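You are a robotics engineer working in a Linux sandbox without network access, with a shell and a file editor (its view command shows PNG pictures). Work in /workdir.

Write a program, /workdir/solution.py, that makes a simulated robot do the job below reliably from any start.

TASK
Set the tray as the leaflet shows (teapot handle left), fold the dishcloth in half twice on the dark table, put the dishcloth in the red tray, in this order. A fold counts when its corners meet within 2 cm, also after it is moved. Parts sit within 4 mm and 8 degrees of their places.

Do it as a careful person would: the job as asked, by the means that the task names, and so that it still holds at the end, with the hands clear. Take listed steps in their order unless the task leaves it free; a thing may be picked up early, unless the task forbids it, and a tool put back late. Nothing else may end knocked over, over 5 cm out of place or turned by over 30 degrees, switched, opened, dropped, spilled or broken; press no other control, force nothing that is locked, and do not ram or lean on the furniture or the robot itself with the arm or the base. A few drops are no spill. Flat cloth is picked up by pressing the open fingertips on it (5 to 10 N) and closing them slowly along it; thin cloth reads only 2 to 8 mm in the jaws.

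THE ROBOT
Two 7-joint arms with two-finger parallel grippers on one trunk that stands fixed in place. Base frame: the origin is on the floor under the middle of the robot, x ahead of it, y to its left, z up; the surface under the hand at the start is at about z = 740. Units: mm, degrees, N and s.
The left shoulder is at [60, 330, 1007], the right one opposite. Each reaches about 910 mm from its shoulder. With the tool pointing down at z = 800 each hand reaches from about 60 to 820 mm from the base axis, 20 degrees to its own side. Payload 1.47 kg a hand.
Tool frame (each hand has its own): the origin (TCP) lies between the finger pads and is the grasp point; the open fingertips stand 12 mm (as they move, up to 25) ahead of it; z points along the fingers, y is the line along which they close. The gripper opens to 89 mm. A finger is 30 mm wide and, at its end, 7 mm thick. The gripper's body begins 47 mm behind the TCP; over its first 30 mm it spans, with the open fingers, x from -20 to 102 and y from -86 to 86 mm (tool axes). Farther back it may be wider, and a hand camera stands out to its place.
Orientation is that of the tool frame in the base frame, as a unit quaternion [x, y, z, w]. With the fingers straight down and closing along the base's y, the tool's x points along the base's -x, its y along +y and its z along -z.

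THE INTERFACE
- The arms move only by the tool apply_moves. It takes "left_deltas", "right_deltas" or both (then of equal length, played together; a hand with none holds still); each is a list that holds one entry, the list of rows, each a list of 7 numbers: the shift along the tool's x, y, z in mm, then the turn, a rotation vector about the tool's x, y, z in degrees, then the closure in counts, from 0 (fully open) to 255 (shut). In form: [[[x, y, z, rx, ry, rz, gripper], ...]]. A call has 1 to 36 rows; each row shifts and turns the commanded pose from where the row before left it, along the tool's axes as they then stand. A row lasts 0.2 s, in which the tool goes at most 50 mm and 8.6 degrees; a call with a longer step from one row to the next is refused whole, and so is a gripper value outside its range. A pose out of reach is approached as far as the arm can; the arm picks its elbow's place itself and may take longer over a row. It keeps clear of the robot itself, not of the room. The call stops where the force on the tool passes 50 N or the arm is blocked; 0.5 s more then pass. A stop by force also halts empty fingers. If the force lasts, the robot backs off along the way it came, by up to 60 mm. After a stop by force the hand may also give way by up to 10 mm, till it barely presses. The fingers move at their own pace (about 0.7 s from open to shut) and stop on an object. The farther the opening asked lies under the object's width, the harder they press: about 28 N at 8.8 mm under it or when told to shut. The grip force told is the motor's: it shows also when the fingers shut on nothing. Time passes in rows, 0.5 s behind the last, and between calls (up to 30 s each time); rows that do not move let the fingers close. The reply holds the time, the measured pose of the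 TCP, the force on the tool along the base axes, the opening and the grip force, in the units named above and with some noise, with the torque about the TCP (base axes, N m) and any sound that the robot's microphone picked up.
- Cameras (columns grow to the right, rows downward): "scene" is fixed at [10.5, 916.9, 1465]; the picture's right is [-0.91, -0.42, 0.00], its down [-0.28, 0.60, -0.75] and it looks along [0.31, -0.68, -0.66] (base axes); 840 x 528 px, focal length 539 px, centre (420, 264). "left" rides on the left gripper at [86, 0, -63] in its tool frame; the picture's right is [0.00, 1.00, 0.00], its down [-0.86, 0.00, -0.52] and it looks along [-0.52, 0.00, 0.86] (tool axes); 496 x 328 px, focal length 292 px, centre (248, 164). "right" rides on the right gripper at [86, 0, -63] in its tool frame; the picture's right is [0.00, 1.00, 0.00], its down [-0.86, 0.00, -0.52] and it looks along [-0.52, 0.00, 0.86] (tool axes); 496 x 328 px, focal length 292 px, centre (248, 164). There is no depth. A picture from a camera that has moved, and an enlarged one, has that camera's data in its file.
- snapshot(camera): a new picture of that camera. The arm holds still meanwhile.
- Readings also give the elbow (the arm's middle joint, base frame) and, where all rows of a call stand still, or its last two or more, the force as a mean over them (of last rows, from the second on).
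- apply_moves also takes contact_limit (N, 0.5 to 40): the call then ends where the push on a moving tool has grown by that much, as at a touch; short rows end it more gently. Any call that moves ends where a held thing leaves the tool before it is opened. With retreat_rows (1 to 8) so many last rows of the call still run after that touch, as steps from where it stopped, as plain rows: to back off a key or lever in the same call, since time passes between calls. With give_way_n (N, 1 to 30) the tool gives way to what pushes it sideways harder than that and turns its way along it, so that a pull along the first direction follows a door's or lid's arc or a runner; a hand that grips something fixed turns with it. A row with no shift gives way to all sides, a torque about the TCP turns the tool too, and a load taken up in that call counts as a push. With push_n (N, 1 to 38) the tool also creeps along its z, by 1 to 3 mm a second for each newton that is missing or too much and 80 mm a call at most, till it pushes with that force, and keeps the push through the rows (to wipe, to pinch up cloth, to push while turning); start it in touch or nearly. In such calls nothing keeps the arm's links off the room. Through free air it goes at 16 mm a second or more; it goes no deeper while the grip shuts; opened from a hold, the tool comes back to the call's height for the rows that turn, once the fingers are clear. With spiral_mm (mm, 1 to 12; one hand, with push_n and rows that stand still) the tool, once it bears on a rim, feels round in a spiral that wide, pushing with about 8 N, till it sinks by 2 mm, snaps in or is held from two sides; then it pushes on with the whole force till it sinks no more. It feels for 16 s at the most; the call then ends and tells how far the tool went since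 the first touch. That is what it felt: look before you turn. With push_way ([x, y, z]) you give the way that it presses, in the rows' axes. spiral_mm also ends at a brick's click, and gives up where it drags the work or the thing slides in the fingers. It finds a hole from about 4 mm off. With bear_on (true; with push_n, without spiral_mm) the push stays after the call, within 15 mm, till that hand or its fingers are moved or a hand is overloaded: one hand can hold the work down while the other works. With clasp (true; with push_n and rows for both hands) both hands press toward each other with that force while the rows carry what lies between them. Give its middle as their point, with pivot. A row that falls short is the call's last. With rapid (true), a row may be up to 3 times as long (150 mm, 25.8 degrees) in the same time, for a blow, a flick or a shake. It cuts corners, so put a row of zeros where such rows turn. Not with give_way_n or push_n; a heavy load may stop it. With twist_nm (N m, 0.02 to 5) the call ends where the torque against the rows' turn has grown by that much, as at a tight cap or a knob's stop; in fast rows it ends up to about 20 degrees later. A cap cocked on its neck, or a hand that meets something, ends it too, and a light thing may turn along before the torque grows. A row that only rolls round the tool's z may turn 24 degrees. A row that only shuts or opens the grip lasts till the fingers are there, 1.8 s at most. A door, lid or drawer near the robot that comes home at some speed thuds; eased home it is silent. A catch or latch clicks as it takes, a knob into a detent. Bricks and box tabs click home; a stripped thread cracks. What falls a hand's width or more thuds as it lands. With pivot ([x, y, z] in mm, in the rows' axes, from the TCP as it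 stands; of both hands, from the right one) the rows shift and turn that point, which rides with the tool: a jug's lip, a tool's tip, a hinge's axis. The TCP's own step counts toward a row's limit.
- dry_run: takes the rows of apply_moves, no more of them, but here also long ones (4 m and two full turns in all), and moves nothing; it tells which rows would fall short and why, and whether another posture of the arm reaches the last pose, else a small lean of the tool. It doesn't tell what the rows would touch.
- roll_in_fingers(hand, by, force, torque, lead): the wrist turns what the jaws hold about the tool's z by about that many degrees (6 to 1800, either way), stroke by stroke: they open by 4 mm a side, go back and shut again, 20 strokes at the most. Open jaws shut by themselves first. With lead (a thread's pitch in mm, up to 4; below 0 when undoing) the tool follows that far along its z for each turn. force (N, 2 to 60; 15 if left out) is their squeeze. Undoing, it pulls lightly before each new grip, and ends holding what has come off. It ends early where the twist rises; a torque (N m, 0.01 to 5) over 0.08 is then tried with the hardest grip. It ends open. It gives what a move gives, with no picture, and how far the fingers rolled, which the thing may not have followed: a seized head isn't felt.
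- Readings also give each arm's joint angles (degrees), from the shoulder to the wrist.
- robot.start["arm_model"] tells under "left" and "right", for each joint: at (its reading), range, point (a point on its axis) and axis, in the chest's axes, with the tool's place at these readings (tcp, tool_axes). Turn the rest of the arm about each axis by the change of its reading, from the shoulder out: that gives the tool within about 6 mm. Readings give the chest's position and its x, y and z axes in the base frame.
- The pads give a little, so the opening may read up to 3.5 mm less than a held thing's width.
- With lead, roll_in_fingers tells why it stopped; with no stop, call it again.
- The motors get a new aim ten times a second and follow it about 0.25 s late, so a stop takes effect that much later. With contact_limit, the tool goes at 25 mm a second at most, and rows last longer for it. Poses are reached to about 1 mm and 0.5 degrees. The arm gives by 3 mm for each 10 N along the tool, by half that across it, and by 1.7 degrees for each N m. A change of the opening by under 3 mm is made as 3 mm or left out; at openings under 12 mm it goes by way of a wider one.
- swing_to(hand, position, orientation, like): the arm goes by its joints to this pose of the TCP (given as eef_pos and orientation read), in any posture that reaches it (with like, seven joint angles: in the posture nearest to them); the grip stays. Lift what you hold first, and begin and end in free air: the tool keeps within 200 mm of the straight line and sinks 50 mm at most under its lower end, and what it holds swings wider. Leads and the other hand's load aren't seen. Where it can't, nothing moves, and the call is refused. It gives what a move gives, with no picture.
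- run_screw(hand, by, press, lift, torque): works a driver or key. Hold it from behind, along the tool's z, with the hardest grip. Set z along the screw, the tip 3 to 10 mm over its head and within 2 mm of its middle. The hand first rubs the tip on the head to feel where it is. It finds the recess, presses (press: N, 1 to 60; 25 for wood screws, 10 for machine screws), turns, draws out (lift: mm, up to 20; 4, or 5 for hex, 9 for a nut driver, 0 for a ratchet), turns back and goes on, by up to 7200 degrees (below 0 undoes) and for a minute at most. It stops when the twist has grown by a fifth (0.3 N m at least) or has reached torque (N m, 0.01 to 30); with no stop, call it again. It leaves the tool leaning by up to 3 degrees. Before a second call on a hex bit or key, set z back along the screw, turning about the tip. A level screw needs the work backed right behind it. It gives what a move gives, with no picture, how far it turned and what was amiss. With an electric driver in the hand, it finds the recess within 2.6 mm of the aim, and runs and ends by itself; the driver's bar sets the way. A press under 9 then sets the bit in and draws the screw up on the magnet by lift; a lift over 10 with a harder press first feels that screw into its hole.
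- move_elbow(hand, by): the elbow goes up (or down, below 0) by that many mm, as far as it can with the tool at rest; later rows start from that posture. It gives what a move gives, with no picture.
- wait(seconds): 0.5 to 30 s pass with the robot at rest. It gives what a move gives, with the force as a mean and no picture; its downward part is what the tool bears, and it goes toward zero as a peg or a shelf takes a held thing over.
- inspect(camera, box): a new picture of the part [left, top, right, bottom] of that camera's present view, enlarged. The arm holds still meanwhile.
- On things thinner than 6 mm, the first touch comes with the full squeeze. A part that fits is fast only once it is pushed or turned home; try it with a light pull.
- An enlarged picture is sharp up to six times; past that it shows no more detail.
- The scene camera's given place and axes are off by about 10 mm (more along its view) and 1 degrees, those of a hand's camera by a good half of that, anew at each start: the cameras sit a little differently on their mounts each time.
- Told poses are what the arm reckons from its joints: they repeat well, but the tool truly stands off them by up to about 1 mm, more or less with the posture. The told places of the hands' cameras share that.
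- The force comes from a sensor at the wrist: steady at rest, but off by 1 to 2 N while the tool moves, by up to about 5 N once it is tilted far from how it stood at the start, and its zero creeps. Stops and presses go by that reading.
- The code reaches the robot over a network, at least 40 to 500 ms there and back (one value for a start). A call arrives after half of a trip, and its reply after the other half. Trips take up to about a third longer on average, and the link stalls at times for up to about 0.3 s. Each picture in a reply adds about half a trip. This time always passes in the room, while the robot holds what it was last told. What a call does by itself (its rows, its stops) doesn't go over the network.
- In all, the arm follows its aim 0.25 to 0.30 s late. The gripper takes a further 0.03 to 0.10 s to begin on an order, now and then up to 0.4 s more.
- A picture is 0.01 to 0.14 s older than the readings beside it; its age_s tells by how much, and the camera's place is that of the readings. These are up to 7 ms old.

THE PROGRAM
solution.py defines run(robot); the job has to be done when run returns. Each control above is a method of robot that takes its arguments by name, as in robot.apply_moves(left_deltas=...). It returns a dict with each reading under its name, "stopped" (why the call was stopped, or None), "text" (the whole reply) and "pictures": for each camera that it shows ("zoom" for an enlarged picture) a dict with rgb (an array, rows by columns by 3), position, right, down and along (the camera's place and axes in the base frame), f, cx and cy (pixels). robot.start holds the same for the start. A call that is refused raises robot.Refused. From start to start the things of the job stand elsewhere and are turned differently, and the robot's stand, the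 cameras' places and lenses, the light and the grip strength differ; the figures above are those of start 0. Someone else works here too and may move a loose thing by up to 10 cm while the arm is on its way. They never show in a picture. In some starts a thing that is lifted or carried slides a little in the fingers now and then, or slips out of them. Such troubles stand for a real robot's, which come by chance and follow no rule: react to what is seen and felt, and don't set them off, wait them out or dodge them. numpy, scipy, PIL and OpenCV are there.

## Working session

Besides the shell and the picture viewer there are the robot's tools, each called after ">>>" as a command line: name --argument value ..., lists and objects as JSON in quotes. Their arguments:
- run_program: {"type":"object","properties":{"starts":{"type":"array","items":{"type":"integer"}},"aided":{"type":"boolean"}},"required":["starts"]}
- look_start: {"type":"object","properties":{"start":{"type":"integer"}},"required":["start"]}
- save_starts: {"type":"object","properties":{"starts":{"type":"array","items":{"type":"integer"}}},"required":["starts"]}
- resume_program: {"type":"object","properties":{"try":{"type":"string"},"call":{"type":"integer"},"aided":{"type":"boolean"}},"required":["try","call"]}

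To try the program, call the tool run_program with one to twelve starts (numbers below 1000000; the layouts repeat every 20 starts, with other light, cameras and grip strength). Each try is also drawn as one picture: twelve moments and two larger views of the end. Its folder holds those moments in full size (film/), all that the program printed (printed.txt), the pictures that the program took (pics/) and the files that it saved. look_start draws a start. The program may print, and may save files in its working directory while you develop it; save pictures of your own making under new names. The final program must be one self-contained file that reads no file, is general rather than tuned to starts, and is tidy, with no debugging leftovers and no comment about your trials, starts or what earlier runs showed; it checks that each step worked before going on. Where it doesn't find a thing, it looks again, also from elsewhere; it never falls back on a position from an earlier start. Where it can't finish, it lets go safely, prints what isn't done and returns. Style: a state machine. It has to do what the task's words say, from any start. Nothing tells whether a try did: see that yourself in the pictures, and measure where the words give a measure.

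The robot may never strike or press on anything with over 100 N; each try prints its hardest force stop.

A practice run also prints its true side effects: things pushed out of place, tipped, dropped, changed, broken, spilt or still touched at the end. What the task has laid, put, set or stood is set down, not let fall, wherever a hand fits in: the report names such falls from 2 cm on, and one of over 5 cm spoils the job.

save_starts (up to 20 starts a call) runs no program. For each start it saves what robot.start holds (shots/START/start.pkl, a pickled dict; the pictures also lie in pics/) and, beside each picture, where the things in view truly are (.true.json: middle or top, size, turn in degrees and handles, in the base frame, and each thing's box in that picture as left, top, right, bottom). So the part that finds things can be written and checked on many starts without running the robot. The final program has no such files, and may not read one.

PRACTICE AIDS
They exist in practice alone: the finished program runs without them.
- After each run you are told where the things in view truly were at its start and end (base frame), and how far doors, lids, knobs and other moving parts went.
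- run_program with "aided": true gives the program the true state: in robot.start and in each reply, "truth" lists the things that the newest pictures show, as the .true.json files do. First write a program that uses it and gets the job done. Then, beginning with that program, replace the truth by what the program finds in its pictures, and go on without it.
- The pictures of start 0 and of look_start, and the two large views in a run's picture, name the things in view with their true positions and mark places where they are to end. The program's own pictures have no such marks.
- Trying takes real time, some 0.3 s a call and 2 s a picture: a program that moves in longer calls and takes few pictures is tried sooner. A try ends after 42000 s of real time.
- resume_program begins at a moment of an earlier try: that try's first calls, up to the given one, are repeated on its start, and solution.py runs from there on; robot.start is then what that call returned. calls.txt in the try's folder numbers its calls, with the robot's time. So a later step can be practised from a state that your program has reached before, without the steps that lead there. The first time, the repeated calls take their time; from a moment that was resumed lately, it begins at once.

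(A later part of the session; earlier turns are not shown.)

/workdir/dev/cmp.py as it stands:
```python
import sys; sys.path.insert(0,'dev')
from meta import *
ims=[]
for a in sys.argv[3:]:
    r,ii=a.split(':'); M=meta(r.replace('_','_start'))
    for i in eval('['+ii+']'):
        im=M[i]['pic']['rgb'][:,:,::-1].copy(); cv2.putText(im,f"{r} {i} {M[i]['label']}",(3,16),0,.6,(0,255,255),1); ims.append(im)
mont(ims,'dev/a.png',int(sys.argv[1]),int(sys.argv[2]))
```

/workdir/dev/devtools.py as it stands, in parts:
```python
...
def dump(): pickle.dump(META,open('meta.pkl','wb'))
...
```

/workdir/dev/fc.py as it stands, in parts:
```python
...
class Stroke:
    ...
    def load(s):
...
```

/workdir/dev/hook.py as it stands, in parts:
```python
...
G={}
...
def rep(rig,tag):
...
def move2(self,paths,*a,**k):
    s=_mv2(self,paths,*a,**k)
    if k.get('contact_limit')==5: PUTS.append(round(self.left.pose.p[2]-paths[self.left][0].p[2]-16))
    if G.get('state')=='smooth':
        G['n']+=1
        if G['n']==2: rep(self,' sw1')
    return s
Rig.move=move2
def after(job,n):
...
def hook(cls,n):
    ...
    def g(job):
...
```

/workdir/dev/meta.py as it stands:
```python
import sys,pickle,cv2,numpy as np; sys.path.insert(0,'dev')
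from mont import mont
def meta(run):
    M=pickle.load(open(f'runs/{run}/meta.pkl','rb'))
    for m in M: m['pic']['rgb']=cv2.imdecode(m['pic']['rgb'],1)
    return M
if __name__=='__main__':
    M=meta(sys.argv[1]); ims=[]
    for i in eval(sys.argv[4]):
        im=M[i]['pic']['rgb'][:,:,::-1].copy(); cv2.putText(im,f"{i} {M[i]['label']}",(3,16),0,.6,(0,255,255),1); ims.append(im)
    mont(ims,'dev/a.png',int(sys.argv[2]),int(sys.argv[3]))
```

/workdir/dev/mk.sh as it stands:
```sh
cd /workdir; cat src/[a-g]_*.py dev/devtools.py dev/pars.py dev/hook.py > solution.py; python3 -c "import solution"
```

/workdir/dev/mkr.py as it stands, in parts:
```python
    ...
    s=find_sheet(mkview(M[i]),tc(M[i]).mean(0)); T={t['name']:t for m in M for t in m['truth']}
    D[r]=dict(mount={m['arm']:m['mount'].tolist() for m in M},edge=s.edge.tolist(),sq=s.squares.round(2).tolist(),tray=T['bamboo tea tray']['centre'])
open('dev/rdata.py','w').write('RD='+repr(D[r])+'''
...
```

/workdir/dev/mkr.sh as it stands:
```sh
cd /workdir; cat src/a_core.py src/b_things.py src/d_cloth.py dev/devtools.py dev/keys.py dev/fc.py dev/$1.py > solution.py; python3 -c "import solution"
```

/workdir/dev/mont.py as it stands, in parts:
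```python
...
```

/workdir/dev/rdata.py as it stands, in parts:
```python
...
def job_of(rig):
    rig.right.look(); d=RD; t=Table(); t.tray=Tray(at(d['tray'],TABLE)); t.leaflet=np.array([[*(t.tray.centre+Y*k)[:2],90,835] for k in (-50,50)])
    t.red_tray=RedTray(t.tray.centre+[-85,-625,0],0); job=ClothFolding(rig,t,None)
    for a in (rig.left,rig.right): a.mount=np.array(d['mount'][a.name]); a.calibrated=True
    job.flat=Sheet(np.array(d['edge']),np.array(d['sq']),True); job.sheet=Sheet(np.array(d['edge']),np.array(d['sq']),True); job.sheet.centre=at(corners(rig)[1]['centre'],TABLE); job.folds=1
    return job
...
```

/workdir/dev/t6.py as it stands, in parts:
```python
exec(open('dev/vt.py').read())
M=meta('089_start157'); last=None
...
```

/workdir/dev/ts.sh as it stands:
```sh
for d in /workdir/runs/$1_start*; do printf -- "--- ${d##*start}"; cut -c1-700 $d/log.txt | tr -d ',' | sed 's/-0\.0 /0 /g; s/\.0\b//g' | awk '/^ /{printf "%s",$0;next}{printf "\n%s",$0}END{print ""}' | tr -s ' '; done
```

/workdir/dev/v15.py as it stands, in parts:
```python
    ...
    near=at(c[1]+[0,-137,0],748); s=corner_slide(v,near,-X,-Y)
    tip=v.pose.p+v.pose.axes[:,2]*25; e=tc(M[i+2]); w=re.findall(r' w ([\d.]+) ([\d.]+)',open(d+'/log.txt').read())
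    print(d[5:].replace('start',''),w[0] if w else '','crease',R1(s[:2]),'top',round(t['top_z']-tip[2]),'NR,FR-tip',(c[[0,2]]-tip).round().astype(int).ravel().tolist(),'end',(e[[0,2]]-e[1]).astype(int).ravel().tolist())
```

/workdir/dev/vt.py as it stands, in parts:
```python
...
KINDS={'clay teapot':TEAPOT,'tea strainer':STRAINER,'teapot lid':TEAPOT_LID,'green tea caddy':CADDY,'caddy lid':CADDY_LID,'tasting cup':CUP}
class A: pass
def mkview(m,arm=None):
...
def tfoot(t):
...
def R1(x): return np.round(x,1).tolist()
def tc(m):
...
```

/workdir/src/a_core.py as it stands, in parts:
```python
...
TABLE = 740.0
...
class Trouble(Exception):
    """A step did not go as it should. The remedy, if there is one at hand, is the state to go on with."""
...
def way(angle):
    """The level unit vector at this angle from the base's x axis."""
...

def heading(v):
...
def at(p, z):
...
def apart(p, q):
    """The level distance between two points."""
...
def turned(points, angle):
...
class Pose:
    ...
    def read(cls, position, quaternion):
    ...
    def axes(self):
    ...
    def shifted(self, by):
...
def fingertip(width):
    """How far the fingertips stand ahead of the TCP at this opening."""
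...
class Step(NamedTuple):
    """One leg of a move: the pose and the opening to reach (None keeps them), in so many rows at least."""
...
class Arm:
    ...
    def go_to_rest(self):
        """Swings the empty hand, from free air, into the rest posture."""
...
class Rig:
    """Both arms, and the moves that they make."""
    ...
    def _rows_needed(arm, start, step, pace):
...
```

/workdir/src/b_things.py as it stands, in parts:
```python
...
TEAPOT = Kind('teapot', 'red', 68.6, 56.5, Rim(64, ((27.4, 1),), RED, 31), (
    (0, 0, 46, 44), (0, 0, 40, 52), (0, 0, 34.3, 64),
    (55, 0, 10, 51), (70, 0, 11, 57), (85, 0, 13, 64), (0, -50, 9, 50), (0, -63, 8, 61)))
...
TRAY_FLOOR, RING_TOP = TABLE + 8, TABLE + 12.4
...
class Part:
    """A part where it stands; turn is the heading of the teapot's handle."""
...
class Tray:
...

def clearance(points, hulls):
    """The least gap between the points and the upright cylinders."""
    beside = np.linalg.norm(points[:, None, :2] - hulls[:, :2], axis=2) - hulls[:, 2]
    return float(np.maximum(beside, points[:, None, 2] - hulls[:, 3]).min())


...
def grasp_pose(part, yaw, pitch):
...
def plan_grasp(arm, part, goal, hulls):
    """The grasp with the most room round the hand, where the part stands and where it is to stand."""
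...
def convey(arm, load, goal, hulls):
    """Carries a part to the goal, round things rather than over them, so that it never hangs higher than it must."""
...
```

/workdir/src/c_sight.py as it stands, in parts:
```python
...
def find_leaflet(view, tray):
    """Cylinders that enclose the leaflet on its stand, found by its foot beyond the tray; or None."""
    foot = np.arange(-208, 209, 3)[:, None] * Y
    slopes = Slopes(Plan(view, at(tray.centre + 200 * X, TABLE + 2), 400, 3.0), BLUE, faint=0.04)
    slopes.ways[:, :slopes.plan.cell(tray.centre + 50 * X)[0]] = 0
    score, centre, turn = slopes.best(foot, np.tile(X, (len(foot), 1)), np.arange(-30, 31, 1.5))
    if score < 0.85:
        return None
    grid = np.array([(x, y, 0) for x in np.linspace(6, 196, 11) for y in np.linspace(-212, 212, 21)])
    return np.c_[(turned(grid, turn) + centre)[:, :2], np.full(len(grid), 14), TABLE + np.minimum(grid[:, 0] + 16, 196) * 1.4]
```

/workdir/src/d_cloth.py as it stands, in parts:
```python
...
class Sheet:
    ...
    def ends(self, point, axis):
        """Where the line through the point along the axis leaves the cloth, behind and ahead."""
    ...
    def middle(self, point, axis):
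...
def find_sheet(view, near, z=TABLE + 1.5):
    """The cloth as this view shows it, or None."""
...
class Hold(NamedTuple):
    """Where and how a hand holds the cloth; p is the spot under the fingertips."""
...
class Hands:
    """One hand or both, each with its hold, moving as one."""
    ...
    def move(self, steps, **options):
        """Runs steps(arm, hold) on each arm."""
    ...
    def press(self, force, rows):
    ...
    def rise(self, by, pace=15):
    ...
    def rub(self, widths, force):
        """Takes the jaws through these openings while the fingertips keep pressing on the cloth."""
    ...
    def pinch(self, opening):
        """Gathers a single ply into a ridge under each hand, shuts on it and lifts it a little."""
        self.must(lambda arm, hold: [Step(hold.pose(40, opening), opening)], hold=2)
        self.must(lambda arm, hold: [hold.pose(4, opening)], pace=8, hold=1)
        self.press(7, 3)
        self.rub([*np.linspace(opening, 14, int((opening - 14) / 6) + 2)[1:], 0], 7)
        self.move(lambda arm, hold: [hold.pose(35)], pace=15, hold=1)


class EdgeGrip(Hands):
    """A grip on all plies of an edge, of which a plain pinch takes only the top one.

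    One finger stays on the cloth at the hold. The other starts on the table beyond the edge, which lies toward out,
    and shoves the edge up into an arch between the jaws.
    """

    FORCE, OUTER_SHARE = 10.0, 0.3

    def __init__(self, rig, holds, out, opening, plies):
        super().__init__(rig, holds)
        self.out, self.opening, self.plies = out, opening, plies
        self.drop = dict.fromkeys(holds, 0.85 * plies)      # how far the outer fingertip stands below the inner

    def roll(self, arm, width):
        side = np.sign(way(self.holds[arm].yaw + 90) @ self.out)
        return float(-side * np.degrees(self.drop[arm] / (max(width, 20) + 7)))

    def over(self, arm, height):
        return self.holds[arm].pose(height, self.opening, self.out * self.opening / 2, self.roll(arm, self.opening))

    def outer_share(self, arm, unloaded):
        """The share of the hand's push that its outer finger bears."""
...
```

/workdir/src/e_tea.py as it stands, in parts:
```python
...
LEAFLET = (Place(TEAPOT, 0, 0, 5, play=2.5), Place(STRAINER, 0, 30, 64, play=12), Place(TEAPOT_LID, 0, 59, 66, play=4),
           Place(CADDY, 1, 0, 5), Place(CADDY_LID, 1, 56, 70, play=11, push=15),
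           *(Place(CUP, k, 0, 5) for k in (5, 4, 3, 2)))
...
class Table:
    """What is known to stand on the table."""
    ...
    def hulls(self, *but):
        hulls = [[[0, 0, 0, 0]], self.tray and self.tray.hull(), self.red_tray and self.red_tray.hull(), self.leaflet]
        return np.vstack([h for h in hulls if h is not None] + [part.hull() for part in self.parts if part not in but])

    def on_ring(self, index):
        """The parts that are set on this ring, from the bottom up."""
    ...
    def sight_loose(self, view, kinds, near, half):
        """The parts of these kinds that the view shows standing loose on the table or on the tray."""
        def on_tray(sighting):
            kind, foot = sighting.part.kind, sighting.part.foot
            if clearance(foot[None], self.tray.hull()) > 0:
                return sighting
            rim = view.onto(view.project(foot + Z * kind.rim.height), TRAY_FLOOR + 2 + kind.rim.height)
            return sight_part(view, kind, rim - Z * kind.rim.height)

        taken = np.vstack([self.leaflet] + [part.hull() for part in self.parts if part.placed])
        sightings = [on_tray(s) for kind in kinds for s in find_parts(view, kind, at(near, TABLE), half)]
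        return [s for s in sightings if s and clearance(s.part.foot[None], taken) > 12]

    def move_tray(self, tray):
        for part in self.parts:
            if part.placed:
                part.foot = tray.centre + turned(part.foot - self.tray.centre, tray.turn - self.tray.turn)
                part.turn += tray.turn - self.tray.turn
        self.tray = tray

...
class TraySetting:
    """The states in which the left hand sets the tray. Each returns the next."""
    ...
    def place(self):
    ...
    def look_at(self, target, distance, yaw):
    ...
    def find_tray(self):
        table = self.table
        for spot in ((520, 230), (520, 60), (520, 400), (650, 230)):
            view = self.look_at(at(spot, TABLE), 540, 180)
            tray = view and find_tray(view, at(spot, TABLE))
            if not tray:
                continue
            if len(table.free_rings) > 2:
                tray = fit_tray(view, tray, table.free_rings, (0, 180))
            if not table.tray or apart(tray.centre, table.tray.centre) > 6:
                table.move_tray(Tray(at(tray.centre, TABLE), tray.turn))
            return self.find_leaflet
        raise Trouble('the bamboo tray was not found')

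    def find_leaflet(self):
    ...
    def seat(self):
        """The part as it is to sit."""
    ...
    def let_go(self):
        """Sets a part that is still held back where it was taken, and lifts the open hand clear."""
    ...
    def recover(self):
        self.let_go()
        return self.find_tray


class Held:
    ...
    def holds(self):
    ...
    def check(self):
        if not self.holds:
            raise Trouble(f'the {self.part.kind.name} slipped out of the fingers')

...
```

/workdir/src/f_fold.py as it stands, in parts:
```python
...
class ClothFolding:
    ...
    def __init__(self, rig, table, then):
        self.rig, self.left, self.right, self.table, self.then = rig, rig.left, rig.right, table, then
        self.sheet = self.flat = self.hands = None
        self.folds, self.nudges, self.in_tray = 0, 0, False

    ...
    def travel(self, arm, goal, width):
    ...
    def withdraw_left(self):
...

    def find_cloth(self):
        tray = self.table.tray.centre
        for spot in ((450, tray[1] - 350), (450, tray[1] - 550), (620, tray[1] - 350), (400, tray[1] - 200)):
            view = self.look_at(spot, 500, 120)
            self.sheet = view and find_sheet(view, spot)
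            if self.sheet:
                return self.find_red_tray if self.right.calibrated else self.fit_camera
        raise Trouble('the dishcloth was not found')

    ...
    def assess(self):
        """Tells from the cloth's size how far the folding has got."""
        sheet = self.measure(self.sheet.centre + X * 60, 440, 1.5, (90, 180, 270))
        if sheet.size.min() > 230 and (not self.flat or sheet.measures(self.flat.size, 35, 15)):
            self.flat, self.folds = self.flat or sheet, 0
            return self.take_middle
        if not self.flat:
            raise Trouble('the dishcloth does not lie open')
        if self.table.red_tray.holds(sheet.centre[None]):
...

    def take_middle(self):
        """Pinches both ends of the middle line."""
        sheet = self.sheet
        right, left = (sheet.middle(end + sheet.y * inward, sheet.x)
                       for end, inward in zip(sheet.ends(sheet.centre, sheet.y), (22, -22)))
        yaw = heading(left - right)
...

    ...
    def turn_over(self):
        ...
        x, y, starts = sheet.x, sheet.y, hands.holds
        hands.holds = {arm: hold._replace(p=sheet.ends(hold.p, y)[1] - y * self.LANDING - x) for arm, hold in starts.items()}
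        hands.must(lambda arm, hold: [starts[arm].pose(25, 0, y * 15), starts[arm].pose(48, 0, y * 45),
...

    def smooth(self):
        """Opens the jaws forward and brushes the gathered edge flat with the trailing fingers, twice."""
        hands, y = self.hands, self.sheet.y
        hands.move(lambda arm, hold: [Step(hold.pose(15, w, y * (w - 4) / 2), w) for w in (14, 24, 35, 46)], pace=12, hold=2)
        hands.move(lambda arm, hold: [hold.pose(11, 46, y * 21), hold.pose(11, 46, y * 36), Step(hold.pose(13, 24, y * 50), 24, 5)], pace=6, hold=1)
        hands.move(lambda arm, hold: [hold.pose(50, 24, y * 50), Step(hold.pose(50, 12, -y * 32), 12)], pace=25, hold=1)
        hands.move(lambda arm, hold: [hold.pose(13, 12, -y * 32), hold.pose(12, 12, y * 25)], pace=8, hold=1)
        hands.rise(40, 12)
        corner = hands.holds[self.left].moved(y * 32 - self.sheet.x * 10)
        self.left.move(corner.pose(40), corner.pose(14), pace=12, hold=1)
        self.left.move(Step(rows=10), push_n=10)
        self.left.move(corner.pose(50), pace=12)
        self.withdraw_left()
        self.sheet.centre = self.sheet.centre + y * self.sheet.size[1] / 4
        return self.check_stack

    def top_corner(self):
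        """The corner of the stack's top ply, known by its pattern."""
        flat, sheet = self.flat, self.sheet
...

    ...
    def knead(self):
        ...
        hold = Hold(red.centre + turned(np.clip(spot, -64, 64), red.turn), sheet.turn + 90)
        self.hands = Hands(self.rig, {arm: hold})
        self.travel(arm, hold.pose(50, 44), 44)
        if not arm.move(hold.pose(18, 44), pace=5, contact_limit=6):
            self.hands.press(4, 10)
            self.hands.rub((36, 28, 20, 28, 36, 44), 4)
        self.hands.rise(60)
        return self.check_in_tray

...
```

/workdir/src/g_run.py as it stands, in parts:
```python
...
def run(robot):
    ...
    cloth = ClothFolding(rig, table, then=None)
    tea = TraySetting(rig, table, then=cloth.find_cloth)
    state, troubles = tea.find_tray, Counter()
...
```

>>> resume_program --try "089_start153" --call 233 --aided true

```text
start 153: the program ran to its end; ended at 446 s after 41 calls; force stops 0; side effects: none; picture: runs/099_start153/film.png
truly, at the start (base frame, mm): clay teapot middle [390.0, 189.0, 772.0], turned 8.0 degrees; tea strainer middle [340.0, 51.0, 758.0], turned 86.0 degrees; teapot lid middle [352.0, -31.0, 756.0], turned 77.0 degrees; green tea caddy middle [459.0, 329.0, 775.0], turned 45.0 degrees; caddy lid middle [443.0, -57.0, 750.0], turned 99.0 degrees; tasting cup middle [448.0, 44.0, 765.0], turned -40.0 degrees; tasting cup middle [720.0, 437.0, 765.0], turned 57.0 degrees; tasting cup middle [565.0, 303.0, 765.0], turned 85.0 degrees; tasting cup middle [360.0, 340.0, 765.0], turned -176.0 degrees; dishcloth middle [511.0, -225.0, 741.0], its own corners [[339.0, -79.0, 741.0], [333.0, -352.0, 741.0], [676.0, -365.0, 741.0], [681.0, -92.0, 742.0]],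 100% lying open; dark table top [630.0, -100.0, 740.0], turned -90.0 degrees; towel basket top [500.0, -500.0, 745.0], turned -90.0 degrees; bamboo tea tray middle [585.0, 125.0, 748.0], turned -90.0 degrees; red tray middle [500.0, -500.0, 755.0], turned -90.0 degrees; tea tray leaflet middle [807.0, 31.0, 873.0], turned -84.0 degrees
truly, at the end (base frame, mm): clay teapot middle [633.0, 172.0, 780.0], turned 178.0 degrees; teapot lid middle [619.0, 145.0, 823.0], turned 107.0 degrees; green tea caddy middle [625.0, 37.0, 783.0], turned -15.0 degrees; caddy lid middle [626.0, 36.0, 814.0], turned 129.0 degrees; tasting cup middle [532.0, 30.0, 773.0], turned -30.0 degrees; tasting cup middle [533.0, 221.0, 773.0], turned 137.0 degrees; tasting cup middle [533.0, 94.0, 773.0], turned -16.0 degrees; tasting cup middle [533.0, 158.0, 773.0], turned 134.0 degrees; dishcloth middle [403.0, -90.0, 745.0], its own corners [[315.0, -26.0, 742.0], [316.0, -27.0, 752.0], [326.0, -39.0, 751.0], [325.0, -30.0, 741.0]], 28% lying open; dark table top [630.0, -100.0, 740.0], turned -90.0 degrees; towel basket top [500.0, -500.0, 745.0], turned -90.0 degrees; bamboo tea tray middle [585.0, 125.0, 748.0], turned -90.0 degrees
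```

```bash
cd /workdir; sh dev/ts.sh 099; python3 dev/cmp.py 5 300 099_153:1,3,5,7,9,2,4,6,8,10
```

```text
--- 153 down 0 -50 22|12 -52 12|10 -5 -1 op(-1 0) 1 -11 17|17 -26 20|10 -5 -2 sw1(-9 -3) 1 -4 14|19 -8 14|11 -4 -1 up(0 0) 1 -6 16|18 -9 16|11 -4 -1 spr(0 0) 2 -3 13|14 -14 7|11 -4 -1
SP(0 0) 1 -2 12|11 -11 7|11 -4 -1 max 17 15
nip [-7 9] w 0 on(0 -1) 1 -1 9|11 -14 9|10 -4 -2
NIP(1 3) 1 -1 10|11 -13 9|10 -4 -1 max 19 17
```

View /workdir/dev/a.png

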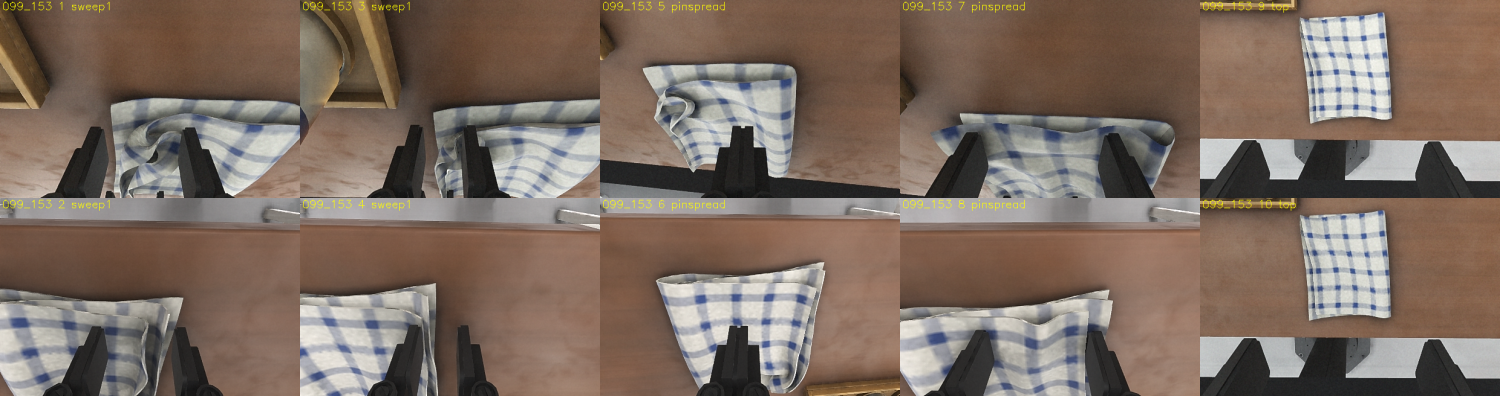

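```bash
cd /workdir; grep -l "slipped" runs/*/log.txt | while read f; do echo "${f#runs/} $(grep -h slipped $f | cut -c9-110 | tr '\n' ';')"; done | sed 's/\/log.txt//; s/slipped out of the fingers//g; s/_start/_/'; ls runs/089_start158/film | head -20; cat runs/089_start158/log.txt | head -8 | cut -c1-200
```

```text
049_126 carry the teapot  72.3 pic 15 [-4.4, -2.4, -0.0, 0, 0] 58.1 [304.5, 319.9, 8;
049_131 carry the teapot  58.4 pic 13 [-6.4, -3.0, -0.0, 3, 0] 58.1 [428.4, 382.2, 8;
00_0s.png
01_34s.png
02_54s.png
03_83s.png
04_116s.png
05_146s.png
06_185s.png
07_222s.png
08_284s.png
09_365s.png
10_430s.png
11_524s.png
PAR (10, 0, 0)
TROUBLE carry a move did not get through (stopped in row 7 (left hand): the held thing left the tool; th 62 pic 11 58.1 88.8 [-0.2, 0.5, -0.0, -1, 0]
TROUBLE survey the teapot was not found 138 pic 26 88.8 88.8 [-11.3, -18.2, 70.0, 9, 55]
TROUBLE survey the teapot was not found 214 pic 41 88.8 88.8 [-11.3, -18.2, 70.0, 9, 55]
TROUBLE survey the teapot was not found 289 pic 56 88.8 88.8 [-11.3, -18.2, 70.0, 9, 55]
TROUBLE survey the teapot was not found 364 pic 71 88.8 88.8 [-11.3, -18.2, 70.0, 9, 55]
TROUBLE survey the teapot was not found 441 pic 86 88.8 88.8 [-11.3, -18.2, 70.0, 9, 55]
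TROUBLE survey the teapot was not found 517 pic 101 88.8 88.8 [-11.3, -18.2, 70.0, 9, 55]
```

```bash
cd /workdir; grep -l "left the tool" runs/*/log.txt | while read f; do echo "${f#runs/} $(grep -h -A1 'TROUBLE.*left the tool' $f | sed 's/TROUBLE//; s/a move did not get through (stopped in row//; s/(left hand): the held thing left the tool; th[e]*//' | cut -c1-90 | tr '\n' ';')"; done | sed 's/\/log.txt//; s/_start/_/' | cut -c1-260; python3 - <<'E'
import sys; sys.path.insert(0,'dev')
from meta import meta
import glob
for r in ['089_start158']+[g[5:] for g in glob.glob('runs/062_start139')]:
    M=meta(r); last=None
    for k,m in enumerate(M[:22]):
        t=[t for t in m['truth'] if t['name']=='clay teapot']
        if t and t[0]['centre']!=last: last=t[0]['centre']; print(r,k,m['label'],last,t[0]['yaw'],t[0]['tilt'],t[0]['foot_top_z'],t[0]['box'] if 'box' in t[0] else t[0].keys())
E
python3 dev/cmp.py 3 420 089_158:10,13,14,15 062_139:14,15
```

```text
019_9 
022_2 
028_8 
034_8 
035_8 
040_14 
048_3 
049_126  carry the way was not free (stopped in row 9  commanded pose is now the measured one) 136; survey the teapot was not found 163.3 pic 46 [-22.8, 26.9, 70.0, 46, 55] 88.9 [371.5, 606;
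049_131  carry the way was not free (stopped in row 5  commanded pose is now the measured one) 360; survey the cup was not found 385.8 pic 94 [73.0, -8.6, 7.0, 88] 88.9 [468.0, 656.9, 1068.;
054_131  carry  8  243 pic 47 37.1 88.9 [-0.2, -0.6, 0.0, 0];TEA 338 [0, 4, 0, 0, -1, 0, 0, 0, 0] [0.8, 1.9, 2.8];
055_126  carry  6  162 pic 29 39.4 88.9 [-0.3, 0.6, 0.0, 0];TEA 380 [1, 4, 0, 0, 7, 0, 0, 0, 0] [0.7, 0.9, 2.3];
056_129  carry  5  229 pic 42 36.8 88.7 [0.6, -0.8, 0.0, 0];TEA 362 [0, 3, 0, 0, 8, 0, 0, 0, 0] [0.8, 1.2, 2.8];
062_139  carry  16 (left hand): the held thing left the tool; t 70 pic 13 55.6 88.7 [-0.2, -0.8, -; survey the teapot was not found 139 pic 28 88.7 88.7 [-159.0, -0.1, 49.0, -3, 40];
062_142  carry  7  67 pic 13 58.0 88.8 [-1.0, 0.6, -0.0, 1, 0]; carry  10 (left hand): the held thing left the tool; t 158 pic 31 48.0 88.8 [0.5, -0.1, -;TEA 414 [0, 5, 0, 0, 0, 0, 0, 0, 0] [0.8, 1.3, 2.6];
089_158  carry  7  62 pic 11 58.1 88.8 [-0.2, 0.5, -0.0, -1, 0]; survey the teapot was not found 138 pic 26 88.8 88.8 [-11.3, -18.2, 70.0, 9, 55];
089_160  carry  17 (left hand): the held thing left the tool; t 220 pic 42 37.7 88.9 [0.4, 0.6, -0;TEA 337 [0, 4, 0, 0, 8, 0, 0, 0, 0] [0.8, 0.9, 2.0];
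089_start158 0 look_at [393.0, 223.0, 772.0] -93.0 0 [740.0, 804.0] dict_keys(['name', 'centre', 'size', 'yaw', 'tilt', 'foot_top_z'])
089_start158 10 __init__ [392.0, 222.0, 772.0] -93.0 0 [740.0, 804.0] dict_keys(['name', 'centre', 'size', 'yaw', 'tilt', 'foot_top_z'])
089_start158 11 look_at [406.0, 245.0, 762.0] -103.0 55 [670.0, 853.0] dict_keys(['name', 'centre', 'size', 'yaw', 'tilt', 'foot_top_z'])
062_start139 0 look_at [387.0, 286.0, 772.0] 165.0 0 [740.0, 804.0] dict_keys(['name', 'centre', 'size', 'yaw', 'tilt', 'foot_top_z'])
062_start139 12 __init__ [387.0, 285.0, 772.0] 164.0 0 [740.0, 804.0] dict_keys(['name', 'centre', 'size', 'yaw', 'tilt', 'foot_top_z'])
062_start139 13 look_at [545.0, 285.0, 774.0] 166.0 40 [691.0, 857.0] dict_keys(['name', 'centre', 'size', 'yaw', 'tilt', 'foot_top_z'])
```

View /workdir/dev/a.png

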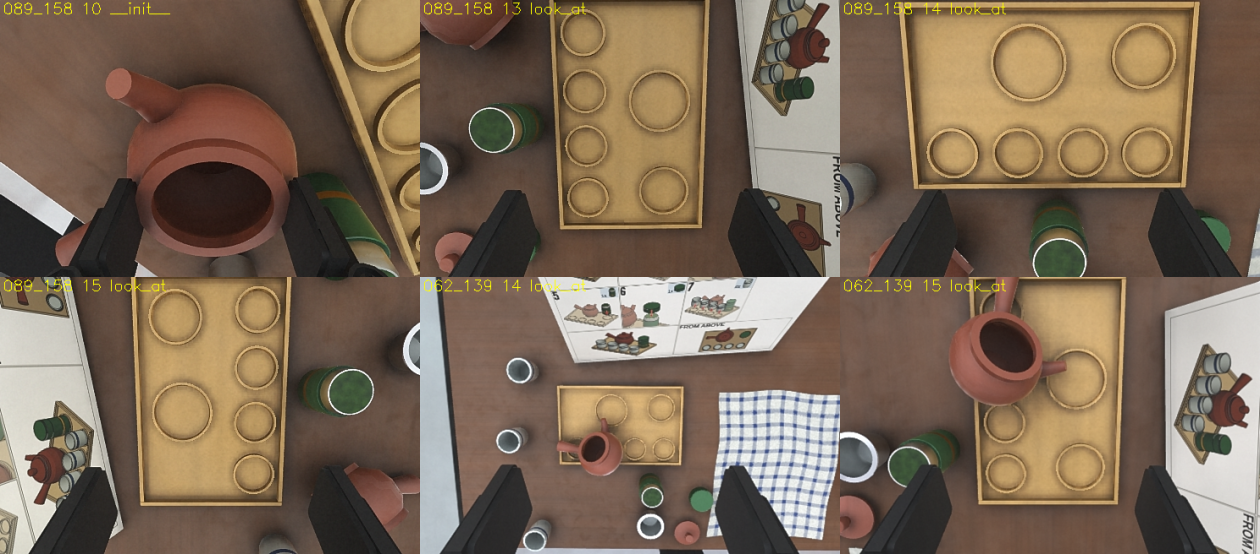

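```bash
cd /workdir; grep -l "^slide" runs/*/log.txt | while read f; do echo "${f#runs/} $(grep -h '^slide' $f | cut -c7-80 | tr -d ',' | sed 's/-0\.0 /0 /g; s/\.0\b//g' | tr '\n' ';')"; done | sed 's/\/log.txt//; s/_start/_/' | cut -c1-330; echo; grep -l "^TEA\|teapot was not" runs/*/log.txt | wc -l; grep -l "^TEA\|teapot was not" runs/*/log.txt | sed 's/runs\///; s/\/log.txt//; s/_start/_/' | tr '\n' ' '
```

```text
046_110 teapot lid 39 [3.4 2 0] err [3.8 -1.9 0.8 0];
046_111 teapot lid 23 [4.1 3.4 0] err [3.1 -2.7 0.8 0];
046_112 teapot lid 25 [4.5 2.2 0] err [4 -2.5 0.6 0];
046_115 teapot lid 23 [5.8 3.1 0] err [5.3 -3.8 0.4 0];
047_113 teapot 15 [0 0 0] err [1.8 -0.1 4.8 5 2];
047_114 cup 50 [0 0 0] err [-0.7 -0.2 8.6 1];cup 66 [0 0 0] err [-0.6 0 -10.4 0];
047_116 caddy lid 34 [-2.7 0.9 1.9] err [-2.3 -0.9 -2.6 0];
047_121 cup 61 [0 0 0] err [0.2 0.5 11.8 0];cup 83 [0 0 0] err [0.9 -1.2 -5.6 4];
049_124 caddy lid 47 [-3.1 0 1.9] err [-2.4 -0.6 -2.4 0];
049_129 caddy lid 45 [3.5 0 -2.5] err [4 -1.9 2.3 0];
049_130 caddy lid 35 [3 0 -2.1] err [3.2 -0.1 2.5 1];
049_131 caddy lid 58 [-4.9 0 3.8] err [-4 1.3 -3.2 1];cup 63 [-0.4 0 -6.4] err [0.8 -0.2 0.3 0];
054_131 caddy lid 33 [0 0 3.7] err [-0.1 0.1 0.4 1];
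055_134 cup 45 [0 0 -6] err [0.3 0.4 0.4 1];
056_126 cup 45 [0 0 -4.4] err [-0.8 -0.2 1 1];
056_132 cup 58 [0 0 13.8] err [-0.7 -0.5 1.3 1];
062_140 cup 38 [0 0 0] err [-1.2 -0.1 -2.7 0];
062_141 teapot 16 [0 0 0] err [0.8 -0.1 3.4 3 2];
089_159 cup 50 [0 0 0.2] err [0 -1 -0.1 1];

57
044_103 046_106 046_107 046_108 046_109 046_110 046_111 046_112 046_115 047_113 047_114 047_116 047_117 047_118 047_119 047_120 047_121 047_122 047_123 049_124 049_125 049_126 049_127 049_128 049_129 049_130 049_131 054_131 055_126 055_129 055_131 055_132 055_133 055_134 056_126 056_129 056_131 056_132 056_134 059_135 059_136 062_137 062_138 062_139 062_140 062_141 062_142 062_143 062_144 089_153 089_154 089_155 089_156 089_157 089_158 089_159 089_160 
```

```bash
cd /workdir; ls shots | tr '\n' ' '; cat dev/pp.py
```

```text
0 1 10 11 12 13 14 15 16 17 18 19 2 3 4 5 6 7 8 9 import sys,cv2,numpy as np; sys.path.insert(0,'dev')
from meta import meta
run=sys.argv[1]; rows=[]; sc=float(sys.argv[4]) if len(sys.argv)>4 else .7
for s in sys.argv[2].split(','):
    M=meta(f'{run}_start{s}'); ims=[]
    for i in eval(sys.argv[3]):
        ok=-len(M)<=i<len(M)
        im=M[i]['pic']['rgb'][:,:,::-1].copy() if ok else np.zeros((328,496,3),np.uint8)
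        if ok: cv2.putText(im,f"s{s} {i} {M[i]['label']} {M[i]['arm'][0]}",(3,20),0,.7,(0,255,255),2)
        ims.append(im)
    rows.append(np.hstack(ims))
cv2.imwrite('dev/a.png',cv2.resize(np.vstack(rows),None,fx=sc,fy=sc,interpolation=cv2.INTER_AREA))
```

```bash
cd /workdir; cat > dev/plan.py <<'E'
exec(open('dev/vt.py').read()); exec(open('src/e_tea.py').read())
import glob,pickle,os
if not os.path.exists('dev/tmp/lay.pkl'):
    D={}
    for f in sorted(glob.glob('runs/0[4-8]*_start1??/meta.pkl')):
        s=int(f.split('start')[1].split('/')[0]); M=pickle.load(open(f,'rb')); T=[]
        if len(M)<30: continue
        for m in M[:9]:
            for t in m['truth'] or []:
                if 'centre' in t and not any(u['name']==t['name'] and (t['name']!='tasting cup' or apart(u['centre'],t['centre'])<20) for u in T): T.append(t)
        if sum(t['name'] in KINDS for t in T)==9 and any('leaflet' in t['name'] for t in T): D[s%20]=T
    pickle.dump(D,open('dev/tmp/lay.pkl','wb'))
D=pickle.load(open('dev/tmp/lay.pkl','rb'))
class FA(Arm):
    pose=None; width=50
    def must(self,*steps,**k):
        last=self.pose; self.h=[]
        for q in steps:
            n=Rig._rows_needed(self,last,Step(q),k['pace']); self.h+=[last.p[2]+(q.p[2]-last.p[2])*(i+1)/n-self.pose.p[2] for i in range(n)]; last=q
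H={}
for s in sorted(D):
    T=D[s]; t=Table(); t.tray=Tray(at([u for u in T if 'bamboo' in u['name']][0]['centre'],TABLE)); l=[u for u in T if 'leaflet' in u['name']][0]
    grid=np.array([(x,y,0) for x in np.linspace(6,196,11) for y in np.linspace(-212,212,21)]); t.leaflet=np.c_[(turned(grid-X*97,l['yaw']+90)+l['centre'])[:,:2],np.full(len(grid),14),TABLE+np.minimum(grid[:,0]+16,196)*1.4]
    t.parts=[Part(KINDS[u['name']],tfoot(u),u['yaw']-90) for u in T if u['name'] in KINDS]
    rig=A(); rig.left=a=FA(None,'left',(60,330,1007),None,None); job=TraySetting(rig,t,None); out=[]
    while job.todo:
        ring=t.tray.ring(job.place.ring); p=min((p for p in t.loose if p.kind is job.place.kind),key=lambda p:apart(p.foot,ring)); goal=job.seat()
        g=plan_grasp(a,p,goal,t.hulls(p,*t.on_ring(job.place.ring))); a.pose=grasp_pose(p,g.take,g.pitch); a.width=p.kind.width
        convey(a,p,grasp_pose(replace(goal,foot=at(goal.foot,TRAY_FLOOR+job.place.brim+OVER)),g.put,g.pitch),t.hulls(p)); H.setdefault(p.kind.name,[]).extend(a.h)
        if p.kind is TEAPOT: print(s,' '.join('%d'%h for h in a.h))
        p.foot,p.turn,p.placed=goal.foot,goal.turn,True; job.todo.pop(0)
for k,h in H.items(): h=np.array(h); print(k,len(h)/len(D),[(h>v).sum()/len(D) for v in (20,35,50)])
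E
python3 -c "OVER=20; exec(open('dev/plan.py').read())"
```

```text
Traceback (most recent call last):
  File "<string>", line 1, in <module>
    OVER=20; exec(open('dev/plan.py').read())
             ~~~~^^^^^^^^^^^^^^^^^^^^^^^^^^^^
  File "<string>", line 12, in <module>
NotADirectoryError: [Errno 20] Not a directory: 'dev/tmp/lay.pkl'
```

```bash
cd /workdir; sed -i 's#dev/tmp/lay.pkl#dev/lay.pkl#g' dev/plan.py; python3 -c "OVER=20; exec(open('dev/plan.py').read())"
```

```text
0 15 15 15 23 31 31 31 31 31 31 31 31 31 31 31 31 31 31 31 31 31 31 31 31 31 31 31 31 31 31 31 31 31 31 31 33
1 15 15 15 15 15 15 15 15 15 23 31 31 31 31 31 31 31 31 31 31 31 31 31 31 31 31 31 31 31 31 31 31 31 31 31 31 31 31 31 33
2 15 15 15 15 15 15 15 15 15 23 31 31 31 31 31 31 31 31 31 31 31 31 31 31 31 31 31 31 31 31 31 31 31 31 31 31 31 31 31 33
3 15 15 15 15 15 23 31 31 31 31 31 31 31 31 31 31 31 31 31 31 31 31 31 31 31 31 31 31 31 31 31 31 31 31 31 31 31 33
4 15 23 31 31 31 31 31 31 31 31 31 31 31 31 31 31 31 31 31 31 31 31 31 31 31 31 31 31 31 38 45 59 72 72 72 52 33
5 15 15 15 15 15 15 15 23 31 31 31 31 31 31 31 31 31 31 31 31 31 31 31 31 31 31 31 31 31 31 31 31 31 31 31 31 31 33
6 15 15 15 15 15 23 31 31 31 31 31 31 31 31 31 31 31 31 31 31 31 31 31 31 31 31 31 31 31 31 31 31 31 38 45 45 45 33
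7 15 15 15 15 15 23 31 31 31 31 31 31 31 31 31 31 31 31 31 31 31 31 31 31 31 31 31 31 31 31 31 31 31 31 31 31 31 33
8 15 15 15 15 15 15 15 23 31 31 31 31 31 31 31 31 31 31 31 31 31 31 31 31 31 31 31 31 31 31 31 31 31 31 31 31 31 33
9 15 15 15 15 15 23 31 31 31 31 31 31 31 31 31 31 31 31 31 31 31 31 31 31 31 31 31 31 31 31 31 31 31 31 31 31 31 33
10 15 15 15 15 15 15 15 23 31 31 31 31 31 31 31 31 31 31 31 31 31 31 31 31 31 31 31 31 31 31 31 31 31 31 31 31 31 33
11 15 23 31 31 31 31 31 31 31 31 31 31 31 31 31 31 31 31 31 31 31 31 31 31 31 31 31 31 31 31 31 31 31 31 31 33
12 15 23 31 31 31 31 31 31 31 31 31 31 31 31 31 31 31 31 31 31 31 31 31 31 31 31 31 31 31 31 31 31 31 31 31 33
13 15 15 15 15 15 15 15 23 31 31 31 31 31 31 31 31 31 31 31 31 31 31 31 31 31 31 31 31 31 31 31 31 31 38 45 45 45 33
14 15 15 15 15 15 15 15 15 15 23 31 31 31 31 31 31 31 31 31 31 31 31 31 31 31 31 31 31 31 31 31 31 31 31 31 31 31 31 31 33
15 15 23 31 31 31 31 31 31 31 31 31 31 31 31 31 31 31 31 31 31 31 31 31 31 31 31 31 31 31 31 31 31 31 33
16 15 23 31 31 31 31 31 31 31 31 31 31 31 31 31 31 31 31 31 31 31 31 31 31 31 31 31 31 31 31 31 31 31 33
17 15 31 31 31 31 31 31 31 31 31 31 31 31 31 31 31 31 31 31 31 33
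18 15 23 31 31 31 31 31 31 31 31 31 31 31 31 31 31 31 31 31 33
19 15 15 15 23 31 31 31 31 31 31 31 31 31 31 31 31 31 31 31 31 31 33
teapot 35.0 [np.float64(30.6), np.float64(0.75), np.float64(0.25)]
strainer 29.4 [np.float64(17.3), np.float64(10.5), np.float64(9.3)]
teapot lid 31.35 [np.float64(20.45), np.float64(10.35), np.float64(9.45)]
caddy 19.6 [np.float64(16.8), np.float64(0.55), np.float64(0.45)]
caddy lid 21.2 [np.float64(19.1), np.float64(9.7), np.float64(8.7)]
cup 102.35 [np.float64(47.9), np.float64(0.0), np.float64(0.0)]
```

```bash
cd /workdir; python3 - <<'E'
exec(open('dev/vt.py').read())
import pickle
D=pickle.load(open('dev/lay.pkl','rb'))
for s in sorted(D):
    T=pickle.load(open(f'shots/{s}/start.pkl','rb')).get('truth') or []
    import json,glob
    for f in glob.glob(f'shots/{s}/pics/*.true.json'):
        j=json.load(open(f)); T+=j if isinstance(j,list) else j.get('things',[])
    c=np.array([t for t in T+D[s] if t['name']=='dishcloth'][0]['own_corners']); l=[u for u in D[s] if 'leaflet' in u['name']][0]; b=[u for u in D[s] if 'bamboo' in u['name']][0]
    e=np.vstack([np.linspace(c[i],c[(i+1)%4],100) for i in range(4)]); q=turned(e-l['centre'],-l['yaw']-90)
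    g=np.maximum(abs(q[:,0])-97,abs(q[:,1])-210).min(); red=np.array(b['centre'])+[-85,-625,0]
    print(s,'gap',round(g),'red',round(np.max(abs(e-red)[:,:2]-[120,100],1).min()),'edge',round(e[:,0].min()-(b['centre'][0]+45-345)),'turn',round(heading(c[2]-c[1])),end=' | ')
M=meta('062_start142'); i=[k for k,m in enumerate(M) if m['label'].startswith('confirm') and m['arm']=='right'][0]-1
c=tc(M[i]); s=find_sheet(mkview(M[i]),c.mean(0)); print('\n',s.size,[R1(s.middle(end + s.y * inward, s.x)) for end, inward in zip(s.ends(s.centre, s.y), (22, -22))],R1((c[:2]+c[2:])/2),R1(c))
E
```

```text
0 gap 110 red 27 edge 15 turn -2 | 1 gap 74 red 35 edge 1 turn 1 | 2 gap 77 red 15 edge 29 turn -2 | 3 gap 38 red 24 edge 85 turn -2 | 4 gap 80 red 30 edge 10 turn 0 | 5 gap 110 red 24 edge 17 turn -1 | 6 gap 77 red 28 edge 4 turn 5 | 7 gap 57 red 21 edge 64 turn -5 | 8 gap 93 red 23 edge 13 turn -2 | 9 gap 68 red 28 edge 19 turn 2 | 10 gap 15 red 25 edge 58 turn 3 | 11 gap 120 red 22 edge 7 turn -2 | 12 gap 122 red 29 edge 6 turn -3 | 13 gap 41 red 36 edge 48 turn -2 | 14 gap 26 red 21 edge 26 turn -2 | 15 gap 29 red 21 edge 67 turn -5 | 16 gap 65 red 28 edge 61 turn 2 | 17 gap -4 red 36 edge 75 turn -1 | 18 gap 114 red 21 edge 2 turn -4 | 19 gap 82 red 36 edge 26 turn -2 | 
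 [357.81355923 285.79676953] [[482.7, -368.6, 741.5], [491.5, -134.7, 741.5]] [[485.5, -381.5, 741.0], [488.5, -108.0, 741.5]] [[314.0, -377.0, 741.0], [317.0, -104.0, 741.0], [657.0, -386.0, 741.0], [660.0, -112.0, 742.0]]
```

```bash
cd /workdir; cp -r src src_v92; python3 - <<'E'
def sub(p,a,b):
    s=open(p).read(); assert s.count(a)==1,(p,a,s.count(a)); open(p,'w').write(s.replace(a,b))
sub('src/d_cloth.py','''        self.move(lambda arm, hold: [hold.pose(35)], pace=15, hold=1)
''','''        self.move(lambda arm, hold: [hold.pose(35)], pace=15, hold=1)

    def stroke_flat(self, toward, lean=5.7, force=5):
        """Pins the cloth with one finger of each hand while the other opens over it, rising as it goes."""
        def shut(hold, height):
            return Step(hold.pose(height, roll=lean * np.sign(way(hold.yaw + 90) @ toward)), 0)

        def opened(arm, width):
            ahead = arm.pose.axes[:, 2] * (fingertip(0) - fingertip(width))
            return Step(arm.pose.shifted(ahead + (toward + Z * np.radians(lean)) * width / 2), width)

        self.move(lambda arm, hold: [arm.pose.shifted(Z * 37), shut(hold, 50)], pace=25, hold=1)
        self.move(lambda arm, hold: [shut(hold, 10)], pace=10, hold=1)
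        self.press(force, 5)
        self.move(lambda arm, hold: [opened(arm, width) for width in np.linspace(14, 70, 9)],
                  hold=2, push_n=force, bear_on=True)
        self.rise(40, 12)

    def knead(self):
        """Ruffles the cloth under the open jaws and draws it out again, which takes a curl out of it."""
        if not self.move(lambda arm, hold: [hold.pose(18, 44)], pace=5, contact_limit=6):
            self.press(4, 10)
            self.rub((36, 28, 20, 28, 36, 44), 4)
        self.rise(60)
''')
s=open('src/f_fold.py').read(); i=s.index('    def smooth'); j=s.index('    def top_corner')
s=s[:i]+'''    def smooth(self):
        """Opens the jaws forward, brushes the gathered edge over with the trailing fingers and strokes it flat."""
        hands, x, y = self.hands, self.sheet.x, self.sheet.y
        corner = Hold(hands.holds[self.left].p + y * 20 + x * 10, self.sheet.turn + 90)
        hands.move(lambda arm, hold: [Step(hold.pose(15, w, y * (w - 4) / 2), w) for w in (14, 24, 35, 46)],
                   pace=12, hold=2)
        hands.move(lambda arm, hold: [hold.pose(11, 46, y * 21), hold.pose(11, 46, y * 36),
                                      Step(hold.pose(13, 24, y * 50), 24, 5)], pace=6, hold=1)
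        hands.shift(-y * 30)
        hands.stroke_flat(y)
        self.right.move(self.right.pose.shifted([40, -220, 120]))
        self.left.move(Step(corner.pose(50, 44), 44))
        Hands(self.rig, {self.left: corner}).knead()
        self.withdraw_left()
        self.sheet.centre = self.sheet.centre + y * self.sheet.size[1] / 4
        return self.check_stack

'''+s[j:]
open('src/f_fold.py','w').write(s)
sub('src/f_fold.py','''        self.hands = Hands(self.rig, {arm: hold})
        self.travel(arm, hold.pose(50, 44), 44)
        if not arm.move(hold.pose(18, 44), pace=5, contact_limit=6):
            self.hands.press(4, 10)
            self.hands.rub((36, 28, 20, 28, 36, 44), 4)
        self.hands.rise(60)
''','''        self.travel(arm, hold.pose(50, 44), 44)
        Hands(self.rig, {arm: hold}).knead()
''')
sub('src/f_fold.py',"y * self.LANDING - x) for arm, hold in starts.items()}","y * self.LANDING - x * 4)\n                       for arm, hold in starts.items()}")
sub('src/f_fold.py',"sheet.middle(end + sheet.y * inward, sheet.x)\n","sheet.middle(end + sheet.y * inward, sheet.x) - sheet.x * 2\n")
sub('src/e_tea.py','''        table = self.table
        for shift in ((100, -20), (120, 130), (120, -170), (220, 0)):
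            view = self.look_at(table.tray.centre + at(shift, 0), 540, 180)
            leaflet = view and find_leaflet(view, table.tray)
            if leaflet is not None:
                table.leaflet = leaflet
                return self.measure_tray if table.free_rings else self.survey
        raise Trouble('the leaflet was not found')
''','''        self.table.locate_leaflet(self.arm)
        return self.measure_tray if self.table.free_rings else self.survey
''')
sub('src/e_tea.py','''    def move_tray(self, tray):''','''    def locate_leaflet(self, arm):
        for shift in ((100, -20), (120, 130), (120, -170), (220, 0)):
            view = look_at(arm, self.tray.centre + at(shift, 0), 540, 180, self.hulls())
            leaflet = view and find_leaflet(view, self.tray)
            if leaflet:
                self.leaflet = leaflet
                return
        raise Trouble('the leaflet was not found')

    def move_tray(self, tray):''')
sub('src/e_tea.py','''        hulls = [[[0, 0, 0, 0]], self.tray and self.tray.hull(), self.red_tray and self.red_tray.hull(), self.leaflet]
        return np.vstack([h for h in hulls if h is not None] + [part.hull() for part in self.parts if part not in but])
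''','''        things = [self.tray, self.red_tray, self.leaflet] + [part for part in self.parts if part not in but]
        return np.vstack([np.zeros(4)] + [thing.hull() for thing in things if thing])
''')
sub('src/e_tea.py','np.vstack([self.leaflet] +','np.vstack([self.leaflet.hull()] +')
sub('src/c_sight.py','''    if score < 0.85:
        return None
    grid = np.array([(x, y, 0) for x in np.linspace(6, 196, 11) for y in np.linspace(-212, 212, 21)])
    return np.c_[(turned(grid, turn) + centre)[:, :2], np.full(len(grid), 14), TABLE + np.minimum(grid[:, 0] + 16, 196) * 1.4]
''','''    return Leaflet(at(centre, TABLE), turn) if score > 0.85 else None
''')
sub('src/c_sight.py','"""Cylinders that enclose the leaflet on its stand, found by its foot beyond the tray; or None."""','"""The leaflet, found by its foot beyond the tray; or None."""')
sub('src/b_things.py','''def clearance(''','''class Leaflet(NamedTuple):
    """The leaflet on its stand, which leans back from its foot."""
    foot: np.ndarray
    turn: float

    def hull(self):
        grid = np.array([(x, y, 0) for x in np.linspace(6, 196, 11) for y in np.linspace(-212, 212, 21)])
        tops = TABLE + np.minimum(grid[:, 0] + 16, 196) * 1.4
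        return np.c_[(turned(grid, self.turn) + self.foot)[:, :2], np.full(len(grid), 14), tops]

    def foot_near(self, point):
        along = way(self.turn + 90)
        return self.foot + along * np.clip((point - self.foot) @ along, -190, 190)


def clearance(''')
sub('src/f_fold.py','''    def find_cloth(self):
''','''    def check_leaflet(self):
        """Sees where the leaflet stands by now, since both hands are to work beside it."""
        with suppress(Trouble):
            self.table.locate_leaflet(self.left)
        self.left.go_to_rest()
        return self.find_cloth

    def find_cloth(self):
''')
sub('src/f_fold.py','''            self.flat, self.folds = self.flat or sheet, 0
''','''            if clearance(sheet.edge, self.table.leaflet.hull()) < 0 and self.pulls < 3:
                return self.free_cloth
            self.flat, self.folds = self.flat or sheet, 0
''')
sub('src/f_fold.py','self.folds, self.nudges, self.in_tray','self.folds, self.pulls, self.in_tray')
sub('src/f_fold.py','''    def take_middle(self):
''','''    def free_cloth(self):
        """Slides the cloth out from under the leaflet's foot, which the right hand keeps from coming along."""
        sheet, leaflet = self.sheet, self.table.leaflet
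        away = -way(leaflet.turn)
        stop = Hold(leaflet.foot_near(sheet.centre) + away * 10, leaflet.turn + 180, 22)
        drag = Hands(self.rig, {self.left: Hold(sheet.ends(stop.p, away)[1] - away * 30, leaflet.turn)})
        self.pulls += 1
        self.travel(self.right, stop.pose(70, 0, away * 20), 0)
        self.right.must(stop.pose(4, 0, away * 20), stop.pose(4), pace=5, contact_limit=6)
        self.travel(self.left, drag.holds[self.left].pose(60, 70), 70)
        drag.must(lambda arm, hold: [hold.pose(4, 70)], pace=8, hold=1)
        drag.press(10, 5)
        drag.move(lambda arm, hold: [arm.pose.shifted(away * 30)], pace=4, hold=1, push_n=10, bear_on=True)
        drag.rise(60)
        self.withdraw_left()
        self.right.move(stop.pose(70, 0, away * 30), pace=15)
        return self.assess

    def take_middle(self):
''')
sub('src/f_fold.py','''        self.let_go()
        return self.find_cloth''','''        self.let_go()
        self.right.go_to_rest()
        return self.check_leaflet''')
sub('src/g_run.py','cloth.find_cloth','cloth.check_leaflet')
sub('dev/hook.py',"        if G['n']==2: rep(self,' sw1')\n","        if G['n']==2: rep(self,' sw1')\n        if G['n']==7: rep(self,'SP')\n")
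s=open('dev/mkr.py').read().replace("t.leaflet=np.array([[*(t.tray.centre+Y*k)[:2],90,835] for k in (-50,50)])","t.leaflet=Leaflet(at(d['leaf'][0],TABLE)-way(d['leaf'][1])*97,d['leaf'][1]); t.parts=[Part(p.kind,at(t.tray.ring(p.ring),TRAY_FLOOR+p.seat),90,True) for p in LEAFLET]").replace("tray=T['bamboo tea tray']['centre'])","tray=T['bamboo tea tray']['centre'],leaf=[(t['centre'],t['yaw']+90) for m in M for t in m['truth'] if 'leaflet' in t['name']][0])"); open('dev/mkr.py','w').write(s)
s=open('dev/plan.py').read(); i=s.index('    grid='); j=s.index('\n',i); open('dev/plan.py','w').write(s[:i]+"    t.leaflet=Leaflet(at(l['centre'],TABLE)-way(l['yaw']+90)*97,l['yaw']+90)"+s[j:])
open('dev/sub.py','w').write('''def sub(p,a,b):
    s=open(p).read(); assert s.count(a)==1,(p,a,s.count(a)); open(p,'w').write(s.replace(a,b))
''')
E
for r in 062_138 062_140 062_143 062_144 089_153 089_155 089_156 089_157 089_159; do python3 dev/mkr.py $r; cp dev/rdata.py dev/rd${r#*_}.py; done; sh dev/mk.sh
```

```text
(no output)
```

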